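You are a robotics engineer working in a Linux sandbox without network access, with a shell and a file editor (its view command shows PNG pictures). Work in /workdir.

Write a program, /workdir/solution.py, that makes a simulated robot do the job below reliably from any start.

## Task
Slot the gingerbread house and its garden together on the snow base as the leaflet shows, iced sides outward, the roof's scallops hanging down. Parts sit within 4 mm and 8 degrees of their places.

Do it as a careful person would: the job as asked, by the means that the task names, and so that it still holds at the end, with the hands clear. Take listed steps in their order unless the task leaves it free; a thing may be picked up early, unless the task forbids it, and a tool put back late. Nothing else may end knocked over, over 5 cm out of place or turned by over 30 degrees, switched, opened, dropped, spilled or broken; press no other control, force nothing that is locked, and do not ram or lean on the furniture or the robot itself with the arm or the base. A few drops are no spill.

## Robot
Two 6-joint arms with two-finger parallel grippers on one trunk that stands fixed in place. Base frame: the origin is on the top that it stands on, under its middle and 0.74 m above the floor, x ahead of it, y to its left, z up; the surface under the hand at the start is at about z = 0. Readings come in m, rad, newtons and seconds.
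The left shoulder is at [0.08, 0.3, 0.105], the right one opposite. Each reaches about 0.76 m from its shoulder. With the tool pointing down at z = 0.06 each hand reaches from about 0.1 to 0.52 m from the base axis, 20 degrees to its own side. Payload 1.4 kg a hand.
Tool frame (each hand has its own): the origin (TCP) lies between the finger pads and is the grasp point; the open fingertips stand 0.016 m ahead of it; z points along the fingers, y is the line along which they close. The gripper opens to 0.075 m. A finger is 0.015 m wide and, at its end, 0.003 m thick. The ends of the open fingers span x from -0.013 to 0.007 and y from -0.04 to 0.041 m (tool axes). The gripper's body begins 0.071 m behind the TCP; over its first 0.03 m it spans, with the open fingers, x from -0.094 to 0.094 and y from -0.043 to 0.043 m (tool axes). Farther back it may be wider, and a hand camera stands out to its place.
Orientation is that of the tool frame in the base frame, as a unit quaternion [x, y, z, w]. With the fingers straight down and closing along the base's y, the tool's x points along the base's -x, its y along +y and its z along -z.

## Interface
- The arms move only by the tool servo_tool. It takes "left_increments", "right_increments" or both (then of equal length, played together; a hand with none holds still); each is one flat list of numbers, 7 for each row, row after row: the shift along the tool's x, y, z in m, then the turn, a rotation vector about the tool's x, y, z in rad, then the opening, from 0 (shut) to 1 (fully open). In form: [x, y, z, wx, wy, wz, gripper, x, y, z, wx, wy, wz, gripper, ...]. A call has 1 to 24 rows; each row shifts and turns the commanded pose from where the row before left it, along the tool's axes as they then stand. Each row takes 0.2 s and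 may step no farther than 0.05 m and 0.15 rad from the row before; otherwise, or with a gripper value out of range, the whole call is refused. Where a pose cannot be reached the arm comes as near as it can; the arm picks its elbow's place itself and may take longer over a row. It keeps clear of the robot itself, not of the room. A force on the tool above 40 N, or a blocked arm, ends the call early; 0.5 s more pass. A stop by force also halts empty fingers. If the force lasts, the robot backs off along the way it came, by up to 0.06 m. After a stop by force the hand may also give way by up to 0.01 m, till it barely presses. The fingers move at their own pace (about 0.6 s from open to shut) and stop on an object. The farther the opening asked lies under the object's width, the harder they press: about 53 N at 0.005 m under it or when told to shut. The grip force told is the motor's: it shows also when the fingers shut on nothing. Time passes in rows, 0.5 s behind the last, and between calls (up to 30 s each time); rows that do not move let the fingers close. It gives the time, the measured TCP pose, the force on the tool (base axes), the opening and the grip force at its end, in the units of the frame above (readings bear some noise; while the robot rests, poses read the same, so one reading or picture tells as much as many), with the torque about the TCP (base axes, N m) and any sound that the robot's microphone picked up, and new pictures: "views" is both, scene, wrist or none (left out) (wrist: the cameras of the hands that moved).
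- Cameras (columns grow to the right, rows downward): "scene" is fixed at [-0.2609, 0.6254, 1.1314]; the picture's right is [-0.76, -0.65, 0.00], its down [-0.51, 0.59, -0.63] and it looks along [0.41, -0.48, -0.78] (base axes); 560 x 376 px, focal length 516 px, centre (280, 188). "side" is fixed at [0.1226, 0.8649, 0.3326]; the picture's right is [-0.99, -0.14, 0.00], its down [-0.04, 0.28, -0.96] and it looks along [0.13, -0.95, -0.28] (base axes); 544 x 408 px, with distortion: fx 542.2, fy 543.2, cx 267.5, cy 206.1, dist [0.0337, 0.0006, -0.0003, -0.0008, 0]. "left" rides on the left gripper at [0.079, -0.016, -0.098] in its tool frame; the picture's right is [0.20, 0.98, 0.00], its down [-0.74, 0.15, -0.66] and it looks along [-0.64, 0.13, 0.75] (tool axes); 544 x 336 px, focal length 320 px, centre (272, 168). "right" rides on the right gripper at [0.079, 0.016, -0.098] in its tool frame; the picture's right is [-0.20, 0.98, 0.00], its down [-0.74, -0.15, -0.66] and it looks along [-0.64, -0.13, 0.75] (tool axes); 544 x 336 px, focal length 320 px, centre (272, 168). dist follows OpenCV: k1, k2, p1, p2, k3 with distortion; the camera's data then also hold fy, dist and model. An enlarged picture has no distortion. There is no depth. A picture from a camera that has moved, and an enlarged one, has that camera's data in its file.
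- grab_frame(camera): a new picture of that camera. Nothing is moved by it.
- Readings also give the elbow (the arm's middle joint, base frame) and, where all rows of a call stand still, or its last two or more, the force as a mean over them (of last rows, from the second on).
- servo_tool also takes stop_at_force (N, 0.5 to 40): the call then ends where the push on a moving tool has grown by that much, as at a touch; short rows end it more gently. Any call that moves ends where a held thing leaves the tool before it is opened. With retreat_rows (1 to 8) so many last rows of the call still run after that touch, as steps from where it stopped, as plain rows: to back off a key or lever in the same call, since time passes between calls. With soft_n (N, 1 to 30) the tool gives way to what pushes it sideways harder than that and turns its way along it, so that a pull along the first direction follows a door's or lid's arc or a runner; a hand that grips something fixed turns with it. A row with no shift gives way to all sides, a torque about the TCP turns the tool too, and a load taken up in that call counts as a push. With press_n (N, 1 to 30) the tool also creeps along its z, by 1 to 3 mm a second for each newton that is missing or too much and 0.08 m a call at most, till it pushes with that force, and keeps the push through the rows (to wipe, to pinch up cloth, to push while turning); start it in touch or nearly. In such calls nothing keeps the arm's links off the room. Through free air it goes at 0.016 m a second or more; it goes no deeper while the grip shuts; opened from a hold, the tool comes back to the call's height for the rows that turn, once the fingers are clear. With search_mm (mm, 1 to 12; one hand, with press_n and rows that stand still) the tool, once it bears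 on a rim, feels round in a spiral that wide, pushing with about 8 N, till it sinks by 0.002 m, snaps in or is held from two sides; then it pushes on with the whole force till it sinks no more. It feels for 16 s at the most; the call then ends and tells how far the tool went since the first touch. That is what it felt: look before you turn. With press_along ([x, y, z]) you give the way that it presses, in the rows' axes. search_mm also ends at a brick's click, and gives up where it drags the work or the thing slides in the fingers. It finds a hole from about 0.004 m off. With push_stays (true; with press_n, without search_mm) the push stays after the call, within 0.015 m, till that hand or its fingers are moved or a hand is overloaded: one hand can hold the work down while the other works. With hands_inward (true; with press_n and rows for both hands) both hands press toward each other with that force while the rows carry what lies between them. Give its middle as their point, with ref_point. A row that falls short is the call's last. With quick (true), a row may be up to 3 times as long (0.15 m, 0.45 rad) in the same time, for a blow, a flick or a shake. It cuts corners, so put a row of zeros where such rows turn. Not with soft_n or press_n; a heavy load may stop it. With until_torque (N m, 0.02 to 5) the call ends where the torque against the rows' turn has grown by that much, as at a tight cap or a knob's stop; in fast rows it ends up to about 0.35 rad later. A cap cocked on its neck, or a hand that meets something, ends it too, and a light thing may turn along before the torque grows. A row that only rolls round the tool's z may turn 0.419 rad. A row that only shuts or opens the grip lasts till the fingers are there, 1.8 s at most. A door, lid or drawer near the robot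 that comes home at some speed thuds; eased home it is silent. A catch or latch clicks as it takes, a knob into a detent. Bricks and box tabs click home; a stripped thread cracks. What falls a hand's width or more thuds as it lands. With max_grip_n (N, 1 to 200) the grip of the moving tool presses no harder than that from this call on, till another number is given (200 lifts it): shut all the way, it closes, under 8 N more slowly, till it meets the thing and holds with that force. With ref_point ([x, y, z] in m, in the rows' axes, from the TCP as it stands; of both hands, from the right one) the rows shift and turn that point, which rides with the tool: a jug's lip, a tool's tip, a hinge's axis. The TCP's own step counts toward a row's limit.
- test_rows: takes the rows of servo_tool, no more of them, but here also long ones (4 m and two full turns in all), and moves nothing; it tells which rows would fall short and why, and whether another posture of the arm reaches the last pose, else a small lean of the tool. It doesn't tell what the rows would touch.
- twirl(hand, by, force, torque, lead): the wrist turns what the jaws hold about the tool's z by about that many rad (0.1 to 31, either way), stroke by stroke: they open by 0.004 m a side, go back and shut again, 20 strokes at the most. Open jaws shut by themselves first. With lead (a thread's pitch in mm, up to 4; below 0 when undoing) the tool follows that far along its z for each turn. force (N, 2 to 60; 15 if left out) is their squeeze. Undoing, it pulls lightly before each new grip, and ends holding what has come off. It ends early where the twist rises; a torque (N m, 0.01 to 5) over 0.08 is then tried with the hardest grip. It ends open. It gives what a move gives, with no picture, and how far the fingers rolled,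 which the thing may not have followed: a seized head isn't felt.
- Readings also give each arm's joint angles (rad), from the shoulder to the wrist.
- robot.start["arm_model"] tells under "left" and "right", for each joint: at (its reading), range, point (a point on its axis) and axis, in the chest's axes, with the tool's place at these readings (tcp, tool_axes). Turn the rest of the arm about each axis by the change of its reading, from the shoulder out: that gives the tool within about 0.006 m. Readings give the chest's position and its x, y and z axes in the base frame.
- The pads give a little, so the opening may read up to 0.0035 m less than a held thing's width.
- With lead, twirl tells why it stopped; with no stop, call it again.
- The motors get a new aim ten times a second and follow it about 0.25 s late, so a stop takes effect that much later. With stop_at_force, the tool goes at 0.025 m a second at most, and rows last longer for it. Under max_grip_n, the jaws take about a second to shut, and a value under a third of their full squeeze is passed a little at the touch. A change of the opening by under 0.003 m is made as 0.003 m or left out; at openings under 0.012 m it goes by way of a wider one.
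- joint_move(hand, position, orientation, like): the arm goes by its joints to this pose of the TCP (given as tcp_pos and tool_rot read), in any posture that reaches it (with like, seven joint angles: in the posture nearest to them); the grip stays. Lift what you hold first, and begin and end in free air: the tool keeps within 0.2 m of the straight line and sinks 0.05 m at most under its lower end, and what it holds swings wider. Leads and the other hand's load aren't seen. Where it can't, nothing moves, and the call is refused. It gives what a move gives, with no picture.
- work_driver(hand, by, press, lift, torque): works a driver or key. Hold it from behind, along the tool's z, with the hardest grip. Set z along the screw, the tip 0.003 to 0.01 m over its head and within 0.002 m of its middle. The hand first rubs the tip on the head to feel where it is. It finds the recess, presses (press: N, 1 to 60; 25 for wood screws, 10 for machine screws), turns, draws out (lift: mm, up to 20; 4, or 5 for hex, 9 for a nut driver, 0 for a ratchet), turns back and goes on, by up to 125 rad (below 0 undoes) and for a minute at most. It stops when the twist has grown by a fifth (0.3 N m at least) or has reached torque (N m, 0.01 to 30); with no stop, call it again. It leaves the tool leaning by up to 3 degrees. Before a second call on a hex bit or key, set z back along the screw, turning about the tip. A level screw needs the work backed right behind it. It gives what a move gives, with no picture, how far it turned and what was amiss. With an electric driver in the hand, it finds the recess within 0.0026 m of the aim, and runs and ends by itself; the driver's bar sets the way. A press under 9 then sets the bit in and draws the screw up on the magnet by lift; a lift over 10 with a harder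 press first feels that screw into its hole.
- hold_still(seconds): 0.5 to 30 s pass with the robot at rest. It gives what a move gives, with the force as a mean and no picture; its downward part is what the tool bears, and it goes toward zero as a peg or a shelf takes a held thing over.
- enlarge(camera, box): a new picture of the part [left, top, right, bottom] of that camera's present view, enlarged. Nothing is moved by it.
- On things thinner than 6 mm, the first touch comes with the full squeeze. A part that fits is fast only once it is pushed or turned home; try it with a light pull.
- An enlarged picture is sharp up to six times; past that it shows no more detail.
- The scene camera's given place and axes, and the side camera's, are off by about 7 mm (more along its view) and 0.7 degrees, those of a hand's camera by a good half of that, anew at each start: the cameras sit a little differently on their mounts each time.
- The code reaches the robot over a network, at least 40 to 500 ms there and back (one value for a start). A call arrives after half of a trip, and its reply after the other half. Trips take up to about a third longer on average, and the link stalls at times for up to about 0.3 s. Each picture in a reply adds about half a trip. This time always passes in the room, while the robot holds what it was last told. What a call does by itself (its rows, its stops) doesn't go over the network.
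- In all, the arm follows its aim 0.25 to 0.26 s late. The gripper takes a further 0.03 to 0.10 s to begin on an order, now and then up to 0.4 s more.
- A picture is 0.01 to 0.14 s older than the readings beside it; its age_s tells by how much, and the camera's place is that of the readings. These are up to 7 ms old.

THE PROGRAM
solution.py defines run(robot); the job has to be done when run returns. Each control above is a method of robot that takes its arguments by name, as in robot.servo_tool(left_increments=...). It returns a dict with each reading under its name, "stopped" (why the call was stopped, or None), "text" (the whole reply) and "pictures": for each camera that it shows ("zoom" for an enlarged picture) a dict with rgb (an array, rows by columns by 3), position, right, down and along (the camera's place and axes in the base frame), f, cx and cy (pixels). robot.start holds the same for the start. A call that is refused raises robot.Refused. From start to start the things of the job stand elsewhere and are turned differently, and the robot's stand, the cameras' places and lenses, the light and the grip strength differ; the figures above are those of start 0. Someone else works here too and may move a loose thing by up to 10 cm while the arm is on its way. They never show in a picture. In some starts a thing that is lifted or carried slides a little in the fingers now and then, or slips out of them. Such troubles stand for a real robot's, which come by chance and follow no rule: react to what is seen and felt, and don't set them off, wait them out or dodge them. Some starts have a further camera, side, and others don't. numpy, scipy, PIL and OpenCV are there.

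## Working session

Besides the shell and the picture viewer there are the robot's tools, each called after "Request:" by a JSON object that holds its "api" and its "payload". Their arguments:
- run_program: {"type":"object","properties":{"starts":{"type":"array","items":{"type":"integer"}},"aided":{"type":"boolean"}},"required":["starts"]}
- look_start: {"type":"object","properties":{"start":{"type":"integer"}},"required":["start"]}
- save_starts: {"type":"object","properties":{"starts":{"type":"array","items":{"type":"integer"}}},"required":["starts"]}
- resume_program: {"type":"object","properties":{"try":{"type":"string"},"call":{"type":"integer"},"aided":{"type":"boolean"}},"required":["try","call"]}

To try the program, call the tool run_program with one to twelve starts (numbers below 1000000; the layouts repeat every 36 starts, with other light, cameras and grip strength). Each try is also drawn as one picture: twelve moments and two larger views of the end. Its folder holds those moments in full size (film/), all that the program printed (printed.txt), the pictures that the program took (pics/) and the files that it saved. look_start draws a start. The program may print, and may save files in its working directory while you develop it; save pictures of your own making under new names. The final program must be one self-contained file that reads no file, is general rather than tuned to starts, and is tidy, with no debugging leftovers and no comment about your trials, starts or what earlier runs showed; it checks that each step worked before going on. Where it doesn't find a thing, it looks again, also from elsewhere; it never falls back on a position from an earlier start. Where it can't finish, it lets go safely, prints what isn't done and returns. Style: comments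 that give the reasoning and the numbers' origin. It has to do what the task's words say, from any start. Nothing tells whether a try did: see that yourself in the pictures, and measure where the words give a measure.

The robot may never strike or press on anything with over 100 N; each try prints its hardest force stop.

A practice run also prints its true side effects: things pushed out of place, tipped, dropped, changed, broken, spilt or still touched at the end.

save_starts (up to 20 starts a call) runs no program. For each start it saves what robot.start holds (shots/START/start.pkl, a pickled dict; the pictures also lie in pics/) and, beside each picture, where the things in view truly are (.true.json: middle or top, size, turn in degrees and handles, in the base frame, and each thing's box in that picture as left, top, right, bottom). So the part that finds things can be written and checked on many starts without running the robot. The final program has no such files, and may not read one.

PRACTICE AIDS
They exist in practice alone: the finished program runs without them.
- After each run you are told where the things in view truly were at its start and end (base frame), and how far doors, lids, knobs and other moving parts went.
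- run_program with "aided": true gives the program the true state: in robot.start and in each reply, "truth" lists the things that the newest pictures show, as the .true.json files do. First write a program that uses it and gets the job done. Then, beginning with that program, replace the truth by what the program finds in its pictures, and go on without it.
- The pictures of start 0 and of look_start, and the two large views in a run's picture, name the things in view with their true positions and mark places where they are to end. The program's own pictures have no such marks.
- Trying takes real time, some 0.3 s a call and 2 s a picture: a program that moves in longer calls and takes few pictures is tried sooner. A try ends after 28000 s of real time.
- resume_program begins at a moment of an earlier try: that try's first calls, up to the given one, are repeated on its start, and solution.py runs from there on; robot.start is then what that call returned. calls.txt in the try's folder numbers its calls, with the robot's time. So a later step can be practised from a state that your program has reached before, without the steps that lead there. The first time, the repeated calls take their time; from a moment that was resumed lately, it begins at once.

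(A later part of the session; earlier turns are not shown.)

```bash
cd /workdir/dev; wc -l *.py; cat job.py
```

```text
   279 arm.py
    16 build.py
    41 cal.py
     9 calp.py
   306 cell.py
   153 dbg.py
   399 job.py
   111 kin.py
   138 model.py
    20 off.py
   150 plan.py
     8 sh.py
   205 shape.py
    12 t.py
    16 tc.py
    49 v.py
   393 vision.py
     4 x.py
  2309 total
from cell import *
#--
# ---------------------------------------------------------------------------------------------------------------
# The job: the leaflet's places, and how a part is taken, carried, slotted in and checked.
# ---------------------------------------------------------------------------------------------------------------
# The points of each kind of part (mm) that have to find their way into a slot, or over a peg.
TIPS = {kind: np.array([(0, -u, 0), (0, u, 0)]) / 1000
        for kind, u in dict(wall=70, roof=52, door=45, window=45, tree=14, man=14, fence=30, chimney=12, stick=0, gumdrop=0).items()}
TIPS['ridge'] = np.array([(-0.052, 0, 0), (0.052, 0, 0)])
SUNK = dict(stick=15, ridge=0, gumdrop=0, chimney=0)  # how deep (mm) a part sits in its rack; the plates by 9 mm
GRASPS = {kind: Grasps(kind) for kind in SKINS}
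REGRIP = 1.5  # the cost of one more pick and place, on the scale of grasp_costs
CLEARINGS = [(245, -340), (310, -340), (280, -200), (420, 390)]  # bare spots on the mat (mm)
SEATED = [0.002, 0.002, 0.002, 0.03, 0.08, 0.03]  # the spread of a part that has just been let go
NUDGED = [0.0008, 0.0008, 0.0003, 0.005, 0.015, 0.01]  # and how far it may have been pushed since it was inspected


class Lost(Exception):
    """A part (the argument) is not where it was thought to be."""


class Place:
    """Where a part is to go. `entry`: the height above it (mm) at which the part has to find its slot.
    `anchors`: points in the part's frame (mm) and the places of the parts that take them. `over`: places that it shuts in."""

    def __init__(self, name, kind, T, entry, anchors=(), over=()):
        self.name, self.kind, self.T, self.anchors = name, kind, T, anchors
        self.entry, self.rise = entry / 1000, entry / 1000 + 0.014
        # From this height on the part is let go. In a plain slot it falls home by itself, where a push might snap it.
        self.near = 0.0055 if entry and not anchors else 0.004
        self.carriers = list(dict.fromkeys(place for _, place in anchors))
        self.needs = self.carriers + list(over)
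        self.part = self.seen = None

    def ties(self):
        return [Tie(place.part, None, place.seen, NUDGED) for place in self.carriers]

    def goal(self):
        """The place, shifted and turned about the upright to where the parts that carry it truly stand."""
        if not self.anchors:
            return self.T
        drawn = move(self.T, np.array([point for point, place in self.anchors]) / 1000)
        true = np.array([move(place.part.T @ inv(place.T), p) for p, (_, place) in zip(drawn, self.anchors)])
        a, b = ((p - p.mean(0)) @ (1, 1j, 0) for p in (drawn, true))
        return shift(true.mean(0)) @ turn(2, np.angle(np.vdot(a, b))) @ shift(-drawn.mean(0)) @ self.T

    def holds(self, part):
        """Whether the part sits here as closely as the task asks: its tips and middle within 4 mm, and not tilted."""
        points = np.vstack([TIPS[self.kind], part.shape.middle])
        miss = np.linalg.norm(move(part.T @ GRASPS[self.kind].symmetries, points) - move(self.T, points), axis=2)
        return miss.max(1).min() < 0.004 and part.T[:3, 2] @ self.T[:3, 2] > np.cos(np.radians(7))


def leaflet():
    """The places, in the leaflet's order."""
    walls = [Place(f'{name} wall', 'wall', at(HOUSE_X, HOUSE_Y + 45 * s, SLOT_Z, -90 * s), 10) for name, s in SIDE.items()]
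    gables = [Place(f'{kind} gable', kind, at(HOUSE_X + 52 * s, HOUSE_Y, SNOW_Z, 90 + 90 * s), 60,
                    [((0, -45 * s, 35), walls[0]), ((0, 45 * s, 35), walls[1])]) for kind, s in (('window', 1), ('door', -1))]
    slope = shift(-LUG / 1000, 0, (SLOPE - LUG) / 1000) @ turn(1, np.pi / 4) @ shift(-0.0035, 0, 0)
    roofs = [Place(f'{name} roof', 'roof', at(HOUSE_X, HOUSE_Y, SNOW_Z, -90 * s) @ slope, 0,
                   [((0, 52 * s, 0), gables[0]), ((0, -52 * s, 0), gables[1])]) for name, s in SIDE.items()]
    top = SNOW_Z + SHOULDER
    ridge = Place('ridge', 'ridge', at(HOUSE_X, HOUSE_Y, top), 11.7, [((52, 0, 10), gables[0]), ((-52, 0, 10), gables[1])], roofs)
    sweets = [Place(name, name.split()[-1], at(HOUSE_X + x, HOUSE_Y, top + 8), 6, [((d, 0, 0), ridge) for d in (-9, 9)])
              for name, x in (('back gumdrop', 31), ('front gumdrop', -31), ('chimney', 0))]
    garden = [Place(name, name.split()[-1], at(x, HOUSE_Y + y, SLOT_Z), 10)
              for name, x, y in (('left stick', 302, 26), ('right stick', 302, -26), ('tree', 288, 72), ('man', 288, -72),
                                 ('left fence', 238, 60), ('right fence', 238, -60))]
    return walls + gables + roofs + [ridge] + sweets + garden


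class Leg:
    """One pick and place. The part is held by its grasp c; `symmetry` tells which way round at either end."""

    def __init__(self, arm, part, origin, place, c, symmetry):
        grasps = GRASPS[part.name]
        self.arm, self.part, self.origin, self.place = arm, part, origin, place
        self.grasp, self.end = grasps.poses[symmetry[0], c], place.goal() @ grasps.poses[symmetry[1], c]
        self.width, self.opening, self.back = grasps.width[c], grasps.opening[c], grasps.back[c]


class Builder(Cell):
    def __init__(self, robot):
        super().__init__(robot)
        self.places = leaflet()
        self.lost = [self.unseen(kind) for kind in SWEETS]

    @staticmethod
    def unseen(kind):
        """A part that is yet to be found. The search for it begins in front of the right arm."""
        return Thing(kind, SHAPES[kind], at(330, -300, 0))

    def seek(self, part):
        """Finds a part anew. Its last place counts as taken till the search is over."""
        likely = [part.T] + [place.T for place in (*self.places, *self.rests(part)) if place.kind == part.name]
        found = self.find(part, np.array(likely))
        self.parts = [other for other in self.parts if other is not part] + [part] * found

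    def rests(self, part):
        """Free places where a part can be stood down to be gripped anew."""
        kind = part.name
        if kind in SWEETS:
            poses = [at(x, y, MAT_Z, yaw) for x, y in CLEARINGS for yaw in (0, 45)]
        elif kind == 'ridge':  # across two of the long racks
            poses = [at(x, y, 21, yaw) for x, y in ((275, 230), (427, 230), (437, -190)) for yaw in (-25, 0, 25)]
        elif kind == 'stick':
            poses = [T for name, T in RACKED if name == kind]
        else:
            half = min(part.shape.high[1] * 1000, 75)
            poses = [at(x, y, RACK_Z, yaw) for x, y, length, slot in RACKS if slot > half for yaw in (0, 180)]
        others = [other for other in self.parts if other is not part]
        return [Place('rest', kind, T, SUNK.get(kind, 9)) for T in poses if gaps(move(T, SKINS[kind]), np.zeros(1), others) > 0.002]

    def plan(self, part, place, rests, daring):
        """The cost of the best way to get a part to its place by way of any rests, and that way's first leg.
        `daring` adds chance to the costs, so that other grasps get their turn when one has failed."""
        grasps, arms, things = GRASPS[part.name], list(self.arms.values()), self.fixtures(part)
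        entry = place.entry * 1000 if self.is_near(part, place) else SUNK.get(part.name, 9)
        stops = [Place('origin', part.name, part.T, entry), place, *rests]
        costs = np.array([[grasp_costs(arm, stop.goal() @ grasps.poses, grasps.back, grasps.opening, stop.rise, things)
                           for arm in arms] for stop in stops])
        legs = costs.min(2)[:, None] + costs.min(2) + grasps.cost + RANDOM.uniform(0, daring, grasps.cost.shape) + REGRIP
        total, following = dijkstra(legs.min((2, 3)), indices=1, return_predecessors=True)
        if np.isinf(total[0]):
            return np.inf, None
        stop = following[0]
        a, c = np.unravel_index(legs[0, stop].argmin(), legs.shape[2:])
        return total[0], Leg(arms[a], part, stops[0], stops[stop], c, costs[[0, stop], a, :, c].argmin(1))

    @staticmethod
    def is_near(part, place):
        return np.linalg.norm((part.T - place.T)[:3, 3] * (1, 1, 0.3)) < 0.025

    def spares(self, place):
        """The parts that could fill a place. One that sits badly in it comes before all others."""
        parts = [part for part in self.parts if part.name == place.kind and all(part is not other.part for other in self.places)]
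        return [part for part in parts if self.is_near(part, place)] or parts

    def next_leg(self, place, daring):
        """The next pick and place toward filling this place, or None if there is no part or no way."""
        while self.lost:
            self.seek(self.lost[0])
            del self.lost[0]
        if not self.spares(place):
            self.snapshots = []
            self.seek(self.unseen(place.kind))
        ways = [self.plan(part, place, [], daring) for part in self.spares(place)]
        # A regrip is thought about only if the straight way costs more than the regrip alone would.
        if all(cost > 2 * REGRIP + 1 for cost, leg in ways):
            ways = [self.plan(part, place, self.rests(part), daring) for part in self.spares(place)]
        return min(ways, key=lambda way: way[0])[1] if ways else None

    def approach(self, leg):
        """Brings the open hand in front of the part, and makes sure that the part is still there."""
        arm, part = leg.arm, leg.part
        ends = [part.T @ leg.grasp, leg.end]
        self.park(arm.partner, self.needs(arm, ends + [arm.withdrawn(T, leg.back) for T in ends]))
        arm.open_to(leg.opening)
        self.travel(arm, arm.joints(arm.withdrawn(ends[0], leg.back)))
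        view = self.picture(arm.hand)
        # A plate that is seen edge-on shows little of itself, so only a vote against it counts.
        least = 0.1 if part.name in SWEETS else -0.05
        if self.fit([view], self.resting(part)) < SEEN and self.likeness(part, [(view, self.hiders())]) < least:
            raise Lost(part)
        if np.linalg.norm(move(part.T - leg.origin.T, part.shape.middle)) > 0.005:
            raise Stopped('the part has moved')
        arm.settle(arm.withdrawn(part.T @ leg.grasp, leg.back), np.zeros(3), 0.002, 3)

    def take(self, leg):
        arm, part, grasp = leg.arm, leg.part, leg.grasp
        arm.slide(part.T @ grasp)
        if np.linalg.norm((arm.tool() - part.T @ grasp)[:3, 3]) > 0.007:
            raise Stopped('the hand is held up')
        self.fit([self.picture(arm.hand)], self.resting(part))
        arm.settle(part.T @ grasp, np.zeros(3), 0.0012)
        # Gingerbread may snap from about 9 N on, so it gets 3.5 to 7 N. A gumdrop dents from 7 N on and tapers,
        # so it is felt for in small steps. A stick is hard. Squeezes are in mm.
        if part.name == 'gumdrop':
            squeezes, least = np.arange(1, 3.6, 0.5), 1.8
        elif part.name == 'stick':
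            squeezes, least = (1.7, 1.7, 2.5), 3.5
        elif leg.width < 0.0075:
            squeezes, least = (0.5, 0.5, 0.5, 0.5, 0.8, 0.8), 3.5
        else:
            squeezes, least = (0.7, 1.15, 1.15, 1.15, 1.5), 3.5
        for squeeze in squeezes:
            if arm.pinch(leg.width, squeeze / 1000) > least:
                break
            arm.open_to(leg.opening)
        else:
            raise Lost(part)
        # The pads centre the part and turn it flat between them.
        off = twist(inv(arm.tool()) @ part.T @ grasp) * (1, 0, 1, 0, 1, 0)
        arm.held, arm.seat = part, screw(off) @ inv(grasp)
        # A part that leans in its slot comes out along its own height.
        up = part.T[:3, 2] if part.T[2, 2] > 0.97 else np.array([0, 0, 1])
        arm.slide(shift(leg.origin.rise * up) @ arm.tool())

    def pictures(self, arm, points):
        """The working hand's view, and the other's: whole, to tell where it is, and enlarged."""
        views = [self.picture(arm.hand), self.picture(arm.partner.hand, points)]
        return views + [self.picture(arm.partner.hand)] if views[1].f > 1.1 * arm.partner.lens['f'] else views

    def look(self, arm, place, slip=0.001, touching=False):
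        """Sees how the held part sits in the fingers, where it may slide by about `slip` and swivel, and how it stands to
        its place. That takes both hands' cameras, as one alone can't tell a slide along its line of sight."""
        self.scenery()
        part = arm.held
        views = self.pictures(arm, np.vstack([move(T, SKINS[part.name]) for T in (part.T, place.goal())]))
        focus = Tie(part, arm.body, arm.seat, [slip, 0.0003, slip, 0.004, 20 * slip, 0.004], inv(arm.seat))
        if self.fit(views, focus, place.ties(), arm if touching else None) < SEEN and arm.squeeze < 1:
            raise Lost(part)

    def bring(self, leg, place):
        """Carries the held part over its place and brings the other hand's camera to watch from the side."""
        arm, goal, skin = leg.arm, place.goal(), SKINS[place.kind]
        tool = goal @ inv(arm.seat)
        blockers = self.needs(arm, [tool, arm.withdrawn(tool, leg.back)])
        self.park(arm.partner, blockers)
        self.travel(arm, arm.joints(shift(0, 0, place.rise) @ tool))
        sight = goal[:3, 3] - (tool @ arm.eye)[:3, 3]
        aside = np.array([sight[1], -sight[0], 0]) / np.hypot(*sight[:2])
        foot = move(shift(0, 0, place.entry + 0.004) @ goal, skin[skin[:, 2] < 0.001])
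        self.watch(arm.partner, foot[::len(foot) // 8 + 1], np.array([aside, -aside]) + (0, 0, 0.6), blockers)
        self.look(arm, place, 0.002)

    @staticmethod
    def misses(arm, place):
        """How far the tips of the held part are beside their places, and how far above them."""
        tips = TIPS[place.kind]
        x, y, z = (move(arm.tool() @ arm.seat, tips) - move(place.goal(), tips)).T
        return np.hypot(x, y), z

    @staticmethod
    def above(arm, place, height):
        """The tool's pose that holds the part at this height over its place."""
        return shift(0, 0, height) @ place.goal() @ inv(arm.seat)

    def insert(self, arm, place):
        """Gets the held part into its slot. It won't slide in from the rim, so a miss means a new aim."""
        entry = place.entry
        for _ in range(4):
            with suppress(Stopped):
                hover = self.above(arm, place, entry + 0.007)
                arm.slide(hover)
                arm.settle(hover, arm.seat[:3, 3], 0.002, 3)
                arm.relax()
                for _ in range(2):
                    self.look(arm, place)
                    arm.align(self.above(arm, place, entry), move(arm.seat, TIPS[place.kind]), 0.0004)
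                arm.dip(self.misses(arm, place)[1].max() - max(entry - 0.006, -0.001), arm.seat[:3, 3])
                self.look(arm, place, touching=True)
                aside, heights = self.misses(arm, place)
                # Being lower than the rim proves the aim. Without a slot, the aim itself has to be seen.
                if heights.max() < max(entry - 0.0015, place.near) and (entry or aside.max() < 0.0017) and self.lower(arm, place):
                    return True
        arm.slide(self.above(arm, place, place.rise))
        return False

    def lower(self, arm, place):
        """Takes the part nearly home, in stages that are too short to press hard if it catches."""
        last = np.inf
        while (heights := self.misses(arm, place)[1]).max() > place.near:
            if heights.max() > last - 0.001:
                return False
            last = heights.max()
            arm.slide(self.above(arm, place, max(heights.min() - 0.011, 0.001)), 0.002)
            self.look(arm, place, touching=True)
        return True

    def deliver(self, leg):
        """Puts the held part in its place. If that fails it goes back where it came from, or to a rest."""
        arm, part = leg.arm, leg.part
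        symmetries = GRASPS[part.name].symmetries
        for place in (leg.place, leg.place, leg.origin, leg.origin, *self.rests(part)[:3]):
            with suppress(Stopped):
                costs = grasp_costs(arm, place.goal() @ symmetries @ inv(arm.seat), leg.back, leg.opening, place.rise,
                                    self.fixtures(part), strict=False)
                if np.isfinite(costs.min()):
                    arm.seat = arm.seat @ inv(symmetries[costs.argmin()])
                    self.bring(leg, place)
                    if self.insert(arm, place):
                        return place
        # The last resort is to lower it till it nearly touches whatever is below.
        poses = shift(np.outer(np.arange(0, 0.4, 0.002), (0, 0, -1))) @ arm.tool()
        q = arm.joints(poses)
        q = q[np.cumprod(slack(q) > 0) > 0]
        arm.slide(poses[np.cumprod(clearance(arm, q[1:], arm.opening, self.obstacles(arm), arm.load()) > 0.001).sum()])
        raise Stopped('the part could not be put anywhere')

    def carry(self, leg):
        """Carries out a leg, and tells where the part was put. Whatever happens, the hand ends open and drawn back."""
        arm, self.snapshots = leg.arm, []
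        self.approach(leg)
        try:
            self.take(leg)
            place = self.deliver(leg)
        finally:
            self.scenery()
            arm.held = None
            arm.open_to(leg.opening)
            with suppress(NoWay):
                arm.slide(arm.withdrawn(arm.tool(), leg.back))
        leg.part.T = place.goal()
        return place

    def inspect(self, arm, place):
        """Sees where a part has come to rest, with both cameras as they stand, and from closer if that isn't convincing."""
        part = place.part
        share = self.fit(self.pictures(arm, move(part.T, SKINS[part.name])), Tie(part, None, part.T, SEATED), place.ties())
        for seen in [place] + place.carriers:
            seen.seen = seen.part.T
        if share < SEEN or not place.holds(part):
            self.confirm(place)

    def confirm(self, place):
        """Takes a second opinion. A part that was felt to go in counts as placed unless the pictures speak against it."""
        part, self.snapshots = place.part, []
        self.study(part.name, part.T)
        part.T = place.goal() if place.holds(part) else part.T
        if self.polish(Tie(part, None, part.T, SEATED), self.snapshots) > SEEN:
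            place.seen = part.T
            place.part = part if place.holds(part) else None
        elif self.likeness(part, self.snapshots) < -0.05:
            place.part = None
            raise Lost(part)
        else:
            part.T = place.seen = place.goal()

    @contextmanager
    def trying(self, step):
        """Tells of a step that fails, and lets the work go on."""
        try:
            yield
        except Lost as lost:
            part, self.snapshots = lost.args[0], []
            print(f'{step}: the {part.name} is not where it should be')
            self.lost.append(part)
        except (Stopped, self.robot.Refused, np.linalg.LinAlgError) as trouble:
            print(f'{step}: {trouble}')

    def fill(self, place):
        """A place takes one or two legs if all goes well; the others are for what goes wrong."""
        for count in range(8):
            with self.trying(place.name):
                leg = self.next_leg(place, 0.3 * max(count - 1, 0))
                if not leg:
                    print(f'{place.name}: no part was found that a hand can take there')
                    return
                if self.carry(leg) is place:
                    place.part, place.seen = leg.part, leg.part.T
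                    self.inspect(leg.arm, place)
            if place.part:
                return

    def review(self):
        """Looks at the work from all round, since a later step may have upset an earlier one."""
        self.snapshots = []
        corners = np.array([(0.24, -0.05, 0.03), (0.24, 0.1, 0.03), (0.45, 0.025, 0.16)])
        for arm in self.arms.values():
            self.park(arm.partner)
            for facing in ((-1, 0.4 * SIDE[arm.hand], 1), (0.1, SIDE[arm.hand], 0.9)):
                self.snapshot(arm, corners, [facing], (0.27, 0.4))
        overview = self.snapshots
        for place in reversed(self.places):
            if part := place.part:
                with self.trying(place.name):
                    share = self.polish(Tie(part, None, part.T, NUDGED), overview)
                    if not place.holds(part) or share < SEEN and self.likeness(part, overview) < -0.05:
                        self.confirm(place)

    def is_open(self, place):
        """Whether a place is empty, all that it needs is there, and nothing has been built on it."""
        built_on = any(other.part and place in other.needs for other in self.places)
        return not place.part and not built_on and all(need.part for need in place.needs)

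    def build(self):
        self.wake()
        with self.trying('survey'):
            self.survey()
        for _ in range(3):
            for place in self.places:
                if self.is_open(place):
                    self.fill(place)
            with self.trying('review'):
                self.review()
            if not any(map(self.is_open, self.places)):
                return


def run(robot):
    builder = Builder(robot)
    with builder.trying('start'):
        builder.build()
        for arm in builder.arms.values():
            with builder.trying('parking'):
                builder.park(arm)
    undone = [place.name for place in builder.places if not place.part]
    print('Not done: ' + ', '.join(undone) if undone else 'The house and its garden stand.')
```

```bash
cd /workdir/dev; cat cell.py
```

```text
from plan import *
from contextlib import contextmanager, suppress
#--
# ---------------------------------------------------------------------------------------------------------------
# The work cell: where everything is, how that is seen, and how the arms get about.
# Spreads are in m along x, y, z and in rad about them.
# ---------------------------------------------------------------------------------------------------------------
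FIXED_CAMERA_DOUBT = [0.006, 0.006, 0.012, 0.01, 0.01, 0.01]  # the data sheet's 7 mm and 0.7 degrees
HAND_CAMERA_DOUBT = [0.003, 0.003, 0.007, 0.005, 0.005, 0.005]
STANDING = [0.001, 0.002, 0.0003, 0.005, 0.03, 0.012]  # the play of a part in a rack
LYING = [0.003, 0.003, 0.0005, 0.01, 0.01, 0.1]  # a loose part on the ground
PARKED = np.array([(swing, -0.45, elbow, 1.1, np.pi / 2, 0) for swing in (0, -0.3, -0.6) for elbow in (1.95, 1.45)])
OUTLOOKS = np.array([(x, y, 0.03) for x in (0.22, 0.33, 0.45) for y in (-0.37, -0.2, 0.025, 0.22, 0.39)])
# A loose part that hasn't been found yet may lie anywhere in this layer.
BLANKET = Thing('blanket', Shape().box(50, 600, -520, 560, 0, 35, 'unknown').done())


class Cell:
    def __init__(self, robot):
        self.robot = robot
        self.arms = {hand: Arm(robot, hand) for hand in SIDE}
        self.arms['left'].partner, self.arms['right'].partner = self.arms['right'], self.arms['left']
        self.kit = [Thing(kind, SHAPES[kind]) for kind in ('base', 'board')]
        self.parts = [Thing(kind, SHAPES[kind], T) for kind, T in RACKED]
        self.stand, self.room = Thing('stand', POLE, rough=True), Thing('room', ROOM)
        self.snapshots = []

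    def scenery(self):
        """All that a camera may see, with the arms and what they hold where they are now."""
        things = self.kit + self.parts + [self.stand]
        for arm in self.arms.values():
            arm.body.T, arm.body.shape = arm.tool(), gripper_shape(arm.opening)
            frames = arm.frames(arm.q)
            things += [arm.body] + [Thing('link', shape, frames[k], rough=True) for k, shape in LINK_SHAPES.items()]
            if arm.held:
                arm.held.T = arm.body.T @ arm.seat
        return things

    def hiders(self):
        """A copy of the robot as it stands now, for what it hides in a picture."""
        return [Thing(thing.name, thing.shape, thing.T, rough=True) for thing in self.scenery() if thing.rough]

    def fixtures(self, spared):
        """All that stands still, but for one part."""
        return self.kit + [part for part in self.parts if part is not spared] + [self.stand, self.room]

    def obstacles(self, arm):
        self.scenery()
        other = arm.partner
        return self.fixtures(arm.held) + [Thing('arm', Balls(*other.balls(other.q, other.opening)))]

    def locate(self, pictures):
        """Finds the robot's place in the kit's frame with the fixed cameras: the model's colours are tried at a grid
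        of places and turns, and the best of them are refined by their edges."""
        pictures = {name: pictures[name] for name in ('scene', 'side') if name in pictures}
        x, y, yaw = (a.ravel() for a in np.meshgrid(*[np.arange(-0.2, 0.201, 0.0125)] * 2, np.radians(np.arange(-20, 21, 4))))
        middle = np.array([0.35, 0.025, 0])
        places = shift(middle + np.c_[x, y, 0 * x]) @ turn(2, yaw) @ shift(-middle)
        view = View(pictures['scene'], Thing('camera', None, camera_pose(pictures['scene'])))
        caster = Caster(view, self.kit + self.parts)
        pixels = np.stack(np.meshgrid(*(np.arange(-20.0, n + 20, 3) for n in view.size)), -1).reshape(-1, 2)
        faces, depth = caster.cast(pixels)
        chosen = np.random.default_rng(0).permutation(np.nonzero(faces >= 0)[0])[:600]
        points = view.T[:3, 3] + view.rays(pixels[chosen]) * depth[chosen, None]
        model = Probes.emphasise(caster.colours[faces[chosen]])
        model -= model.mean(0)
        scores = []
        for chunk in np.array_split(places, 12):
            seen = Probes.emphasise(view.sample(view.project(move(chunk, points))[0], 2.0))
            seen -= seen.mean(1, keepdims=True)
            scores.append((seen * model).sum((1, 2)) / np.sqrt((seen ** 2).sum((1, 2)) + 1))
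        scores, results = np.concatenate(scores), []
        for _ in range(4):
            best = scores.argmax()
            scores[np.hypot(x - x[best], y - y[best]) < 0.03] = -np.inf
            self.stand_at(inv(places[best]))
            cameras = {name: Thing(name, None, self.stand.T @ camera_pose(picture)) for name, picture in pictures.items()}
            ties = [Tie(self.stand, None, self.stand.T, [0.012, 0.012, 0.0005, 0.0005, 0.0005, 0.035], self.stand.T @ shift(middle))]
            ties += [Tie(cameras[name], self.stand, camera_pose(picture), FIXED_CAMERA_DOUBT) for name, picture in pictures.items()]
            things = self.scenery()
            fit = Fit([(View(picture, cameras[name]), things) for name, picture in pictures.items()], ties).run()
            results.append((fit.support(), self.stand.T))
            if results[-1][0] > 0.5:
                break
        support, T = max(results, key=lambda result: result[0])
        self.stand_at(T)
        return support

    def stand_at(self, T):
        self.stand.T = T
        for arm in self.arms.values():
            arm.stand = T

    def picture(self, hand, points=None):
        """A hand camera's picture, enlarged to hold just these points, but to no less than the model's 0.33 mm a pixel."""
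        arm = self.arms[hand]
        whole = View(arm.lens, arm.body, arm.eye)
        if points is not None:
            px, depth = whole.project(points)
            size = whole.size * min(1, max(*((np.ptp(px, axis=0) + 24) / whole.size), 0.00033 * whole.f / depth.mean()))
            corner = np.clip((px.min(0) + px.max(0) - size) / 2, 0, whole.size - size)
            if size[0] < 0.85 * whole.size[0]:
                box = [int(v) for v in (*corner, *(corner + size))]
                return View(self.robot.enlarge(camera=hand, box=box)['pictures']['zoom'], arm.body, arm.eye)
        return View(self.robot.grab_frame(camera=hand)['pictures'][hand], arm.body, arm.eye)

    def fit(self, views, focus=None, ties=(), touching=None):
        """Fits the tools and the things with ties to the views, and tells how well the part in `focus` shows. An arm
        that is `touching` something bends, so nothing is learnt about it then."""
        things = self.scenery()
        scenes = [(view, things) for view in views]
        arms = [arm for arm in self.arms.values() if any(view.mount is arm.body for view in views)]
        ties = [*ties, *(Tie(arm.body, None, arm.body.T, arm.doubt()[0] + (arm is touching) * 16 * arm.SCATTER) for arm in arms)]
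        fit, share = fit_part(scenes, focus, ties) if focus else (Fit(scenes, ties).run(), 0)
        for arm in arms:
            if arm is not touching and any(view.mount is arm.body and fit.support(view=view) > SEEN for view in views):
                arm.learn(arm.body.T, fit.spread(arm.body))
            if arm.held and share > 0.4:
                arm.seat = inv(arm.body.T) @ arm.held.T
        if focus and share < 0.35 and not focus.base:
            focus.thing.T = focus.T
        return share

    @staticmethod
    def resting(part):
        """The tie of a part that waits to be taken."""
        if part.name not in SWEETS and part.T[2, 2] > 0.95:
            return Tie(part, None, part.T, STANDING)
        return Tie(part, None, part.T, LYING, inv(part.T) @ shift(move(part.T, part.shape.middle)))

    def find_eye(self, arm, pictures):
        """Finds how the hand camera sits on its mount from the outline of the open fingers."""
        camera = Thing('camera', None, camera_mount(arm.hand))
        fingers = [Thing('finger', shape, shift(0, side * arm.opening / 2, 0)) for side, shape in FINGERS.items()]
        Fit([(View(picture, camera), fingers) for picture in pictures], [Tie(camera, None, camera.T, HAND_CAMERA_DOUBT)]).run()
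        arm.eye = camera.T

    def travel(self, arm, goal, margin=0.012):
        """Takes the arm to these joint angles on a free way. It slows at corners, which it would cut otherwise."""
        way = route(arm, goal, self.obstacles(arm), arm.load(), margin) if slack(goal) > 0 else None
        if way is None:
            raise NoWay('no free way')
        path = []
        for a, b in zip(way, way[1:]):
            share = np.linspace(0, np.pi, int(span(a, b) / 0.02) + 4)[1:]
            path.append(a + np.outer((1 - np.cos(share)) / 2, b - a))
        arm.follow(np.vstack(path))

    def needs(self, arm, poses):
        """The room that an arm is going to take at these poses of its tool."""
        return [Thing('arm', Balls(*arm.balls(q, arm.opening))) for q in map(arm.joints, poses) if slack(q) > 0]

    def park(self, arm, blockers=()):
        """Draws the arm in, and swings it out or up where the other arm needs the room. Its fingers open, out of the view."""
        gap = clearance(arm, PARKED, 0.075, self.obstacles(arm) + list(blockers), most=0.05)
        home = PARKED[gap.round(3).argmax()]
        if span(arm.q, home) > 0.03:
            self.travel(arm, home, 0.02)
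        if arm.grip < 1:
            arm.open_to(0.075)

    def vantages(self, arm, points, facings, blockers=(), distance=(0.2, 0.6)):
        """Joint angles from which the hand camera sees the points, the best first. `facings`: good sides to see them from."""
        count, target = 20000, points.mean(0)
        facings = facings / np.linalg.norm(facings, axis=1)[:, None]
        toward = RANDOM.standard_normal((count, 3)) * 0.6 + RANDOM.choice(facings, count)
        toward /= np.linalg.norm(toward, axis=1)[:, None]
        far = RANDOM.uniform(*distance, count)
        right = np.cross(toward, RANDOM.standard_normal((count, 3)))
        right /= np.linalg.norm(right, axis=1)[:, None]
        cameras = shift(target + toward * far[:, None])
        cameras[:, :3, :3] = np.stack([right, np.cross(right, toward), -toward], -1)
        # The fingers fill the picture's lower half, so the target goes into the upper one.
        q = arm.joints(cameras @ turn(1, RANDOM.uniform(-0.15, 0.15, count)) @ turn(0, -0.18) @ inv(arm.eye))
        cost = 3 * (1 - (toward @ facings.T).max(1)) + 3 * far + 0.7 * span(q, arm.q)
        order = np.argsort(cost)
        order = order[((slack(q) > 0.12) & (toward[:, 2] > 0.1))[order]][:400]
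        things = self.obstacles(arm) + list(blockers)
        order = order[clearance(arm, q[order], arm.opening, things + [BLANKET], most=0.03) > 0.025]
        # Rays end a little short of the points, which lie on things.
        rays = cameras[order, None, :3, 3] - points
        length = np.linalg.norm(rays, axis=2, keepdims=True)
        steps = np.r_[0.012:0.1:0.004, 0.1:0.3:0.012][:, None]
        along = points[:, None] + (rays / length)[:, :, None] * np.minimum(steps, length[..., None] - 0.02)
        hidden = (gaps(along, np.zeros(1), things, most=0.003) < 0.002).mean(1) if len(order) else 0
        return q[order[np.argsort(cost[order] + 4 * hidden)]]

    def watch(self, arm, *args, **options):
        """Takes the hand camera to a vantage, if there is one that it can get to."""
        for q in self.vantages(arm, *args, **options)[:4]:
            with suppress(NoWay):
                self.travel(arm, q, 0.02)
                arm.relax()
                return

    def wake(self):
        """Finds the kit, lifts the hands clear and learns how their cameras sit."""
        if self.locate(self.robot.start['pictures']) < 0.4:
            raise Stopped('the kit is not in sight')
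        for hand, arm in self.arms.items():
            pictures = [self.robot.start['pictures'][hand]]
            raised = inverse_kinematics(hand, shift(0, 0, 0.028) @ arm.measured)
            # The wrist can't point straight down much higher than this, so the hand tips outward as it rises on.
            tipped = inverse_kinematics(hand, shift(-0.02, 0, 0.1) @ about(arm.measured[:3, 3], turn(1, -0.45)) @ arm.measured)
            for q in (raised, tipped):
                arm.follow(np.linspace(arm.q, q, 8)[1:])
                pictures.append(self.robot.grab_frame(camera=hand)['pictures'][hand])
            self.find_eye(arm, pictures)
            self.fit([View(pictures[-1], arm.body, arm.eye)])

    def survey(self):
        """Each hand looks over its own side and the snow base from several sides, which also teaches its arm's errors."""
        for arm in self.arms.values():
            s = SIDE[arm.hand]
            for y, facing in ((0.25 * s, (-0.6, 0, 1)), (0.2 * s, (0, 0.7 * s, 1)), (HOUSE_Y / 1000, (0, s, 0.9)),
                              (HOUSE_Y / 1000, (-0.7, 0.3 * s, 1)), (0.25 * s, (0.2, -0.4 * s, 1))):
                self.snapshot(arm, move(shift(0.35, y, 0.03), [(-0.05, 0, 0), (0.05, 0, 0)]), [facing], (0.27, 0.4))
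            self.park(arm)

    def snapshot(self, arm, points, facings, distance):
        """Takes a picture from a vantage and keeps it, with the robot as it stands in it."""
        self.watch(arm, points, np.array(facings), distance=distance)
        view = self.picture(arm.hand)
        self.fit([view])
        robot = self.hiders()
        self.snapshots.append((view.fix(), robot))
        return view

    def onlooker(self, point):
        """The arm on this point's side, with the other one out of its way."""
        arm = self.arms['left' if point[1] > HOUSE_Y / 1000 else 'right']
        self.park(arm.partner)
        return arm

    def study(self, kind, T):
        """Takes two close snapshots of where a part should be, the second across the first."""
        points = move(T, SKINS[kind][::len(SKINS[kind]) // 8 + 1])
        arm = self.onlooker(points.mean(0))
        around = [(np.cos(a), np.sin(a), 1) for a in np.arange(8) * np.pi / 4]
        x, y, _ = self.snapshot(arm, points, around, (0.2, 0.35)).T[:3, 3] - points.mean(0)
        self.snapshot(arm, points, [(y, -x, np.hypot(x, y)), (-y, x, np.hypot(x, y))], (0.2, 0.35))

    def glances(self, part, snapshots):
        """Snapshots, beside what would be in them without this part."""
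        others = [self.room] + self.kit + [other for other in self.parts if other is not part]
        return [Glance(view, others + robot) for view, robot in snapshots]

    def likeness(self, part, snapshots):
        """How far the colours bear out that the part is where it is thought to be: from -1 (gone) to 1."""
        return vote(self.glances(part, snapshots), part.shape.spots(80), part.T)

    def polish(self, focus, snapshots):
        """Fits a part's edges in snapshots, and tells how well it shows."""
        part = focus.thing
        things = self.kit + [other for other in self.parts if other is not part] + [part]
        share = fit_part([(view, things + robot) for view, robot in snapshots], focus)[1]
        if share < 0.35:
            part.T = focus.T
        return share

    def spot(self, part, likely, allowed):
        """The pose that the snapshots' colours favour most for a part, and its vote. Besides the `likely` poses it is
        tried all over the table, standing and lying, and then ever closer to the three best spots.
        `allowed` tells for points of the table whether the part's middle may be there."""
        glances, shape = self.glances(part, self.snapshots), part.shape
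        attitudes = turn(1, np.array([0, 0.5, -0.5]) * np.pi) @ shift(-shape.middle)

        def tried(draws, attitude, count):
            spots = shape.spots(count)
            poses = grounded(shift(draws * (1, 1, 0)) @ turn(2, draws[:, 2]) @ attitudes[attitude], spots[0])
            return poses, vote(glances, spots, poses) - ~allowed(draws[:, :2])
        points = GRID[::3, ::3].reshape(-1, 2)
        scores = tried(np.c_[points, RANDOM.uniform(-np.pi, np.pi, len(points))], RANDOM.integers(0, 3, len(points)), 30)[1]
        found = list(zip(vote(glances, shape.spots(80), likely) + 0.05 - ~allowed(move(likely, shape.middle)[:, :2]), likely))
        for _ in range(3):
            best, attitude = np.r_[points[scores.argmax()], 0], RANDOM.integers(0, 3, 3000)
            scores[np.linalg.norm(points - best[:2], axis=1) < 0.03] = -2
            reach = np.array([0.4 * np.ptp(shape.corners)] * 2 + [np.pi])
            for narrowing in (1, 0.25, 0.08):
                draws = best + narrowing * reach * RANDOM.uniform(-1, 1, (len(attitude), 3))
                poses, votes = tried(draws, attitude, 80)
                best, attitude = draws[votes.argmax()], np.full(400, attitude[votes.argmax()])
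            found.append((votes.max(), poses[votes.argmax()]))
        return max(found, key=lambda entry: entry[0])

    def find(self, part, likely):
        """Looks for a part from more and more outlooks, the nearest first. Whatever has its colours is studied closely,
        and is believed only if it has its edges too: the board's rim or a shadow may get a good vote."""
        last = part.T
        outlooks = sorted(OUTLOOKS, key=lambda point: np.linalg.norm(point - last[:3, 3]))
        ruled_out = np.zeros((0, 2))
        if not self.snapshots:
            self.study(part.name, last)
        while outlooks and len(ruled_out) < 6:
            score, T = self.spot(part, likely, lambda points: (cdist(points, ruled_out) > 0.015).all(1))
            if score > 0.25:
                middle = move(T, part.shape.middle)[None, :2]
                self.study(part.name, T)
                score, part.T = self.spot(part, likely, lambda points: cdist(points, middle)[:, 0] < 0.03)
                if score > 0.15 and self.polish(self.resting(part), self.snapshots[-2:]) > SEEN:
                    return True
                part.T, ruled_out = last, np.vstack([ruled_out, middle])
            else:
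                point = outlooks.pop(0)
                self.snapshot(self.onlooker(point), point[None], [(0, 0, 1)], (0.25, 0.4))
        return False
```

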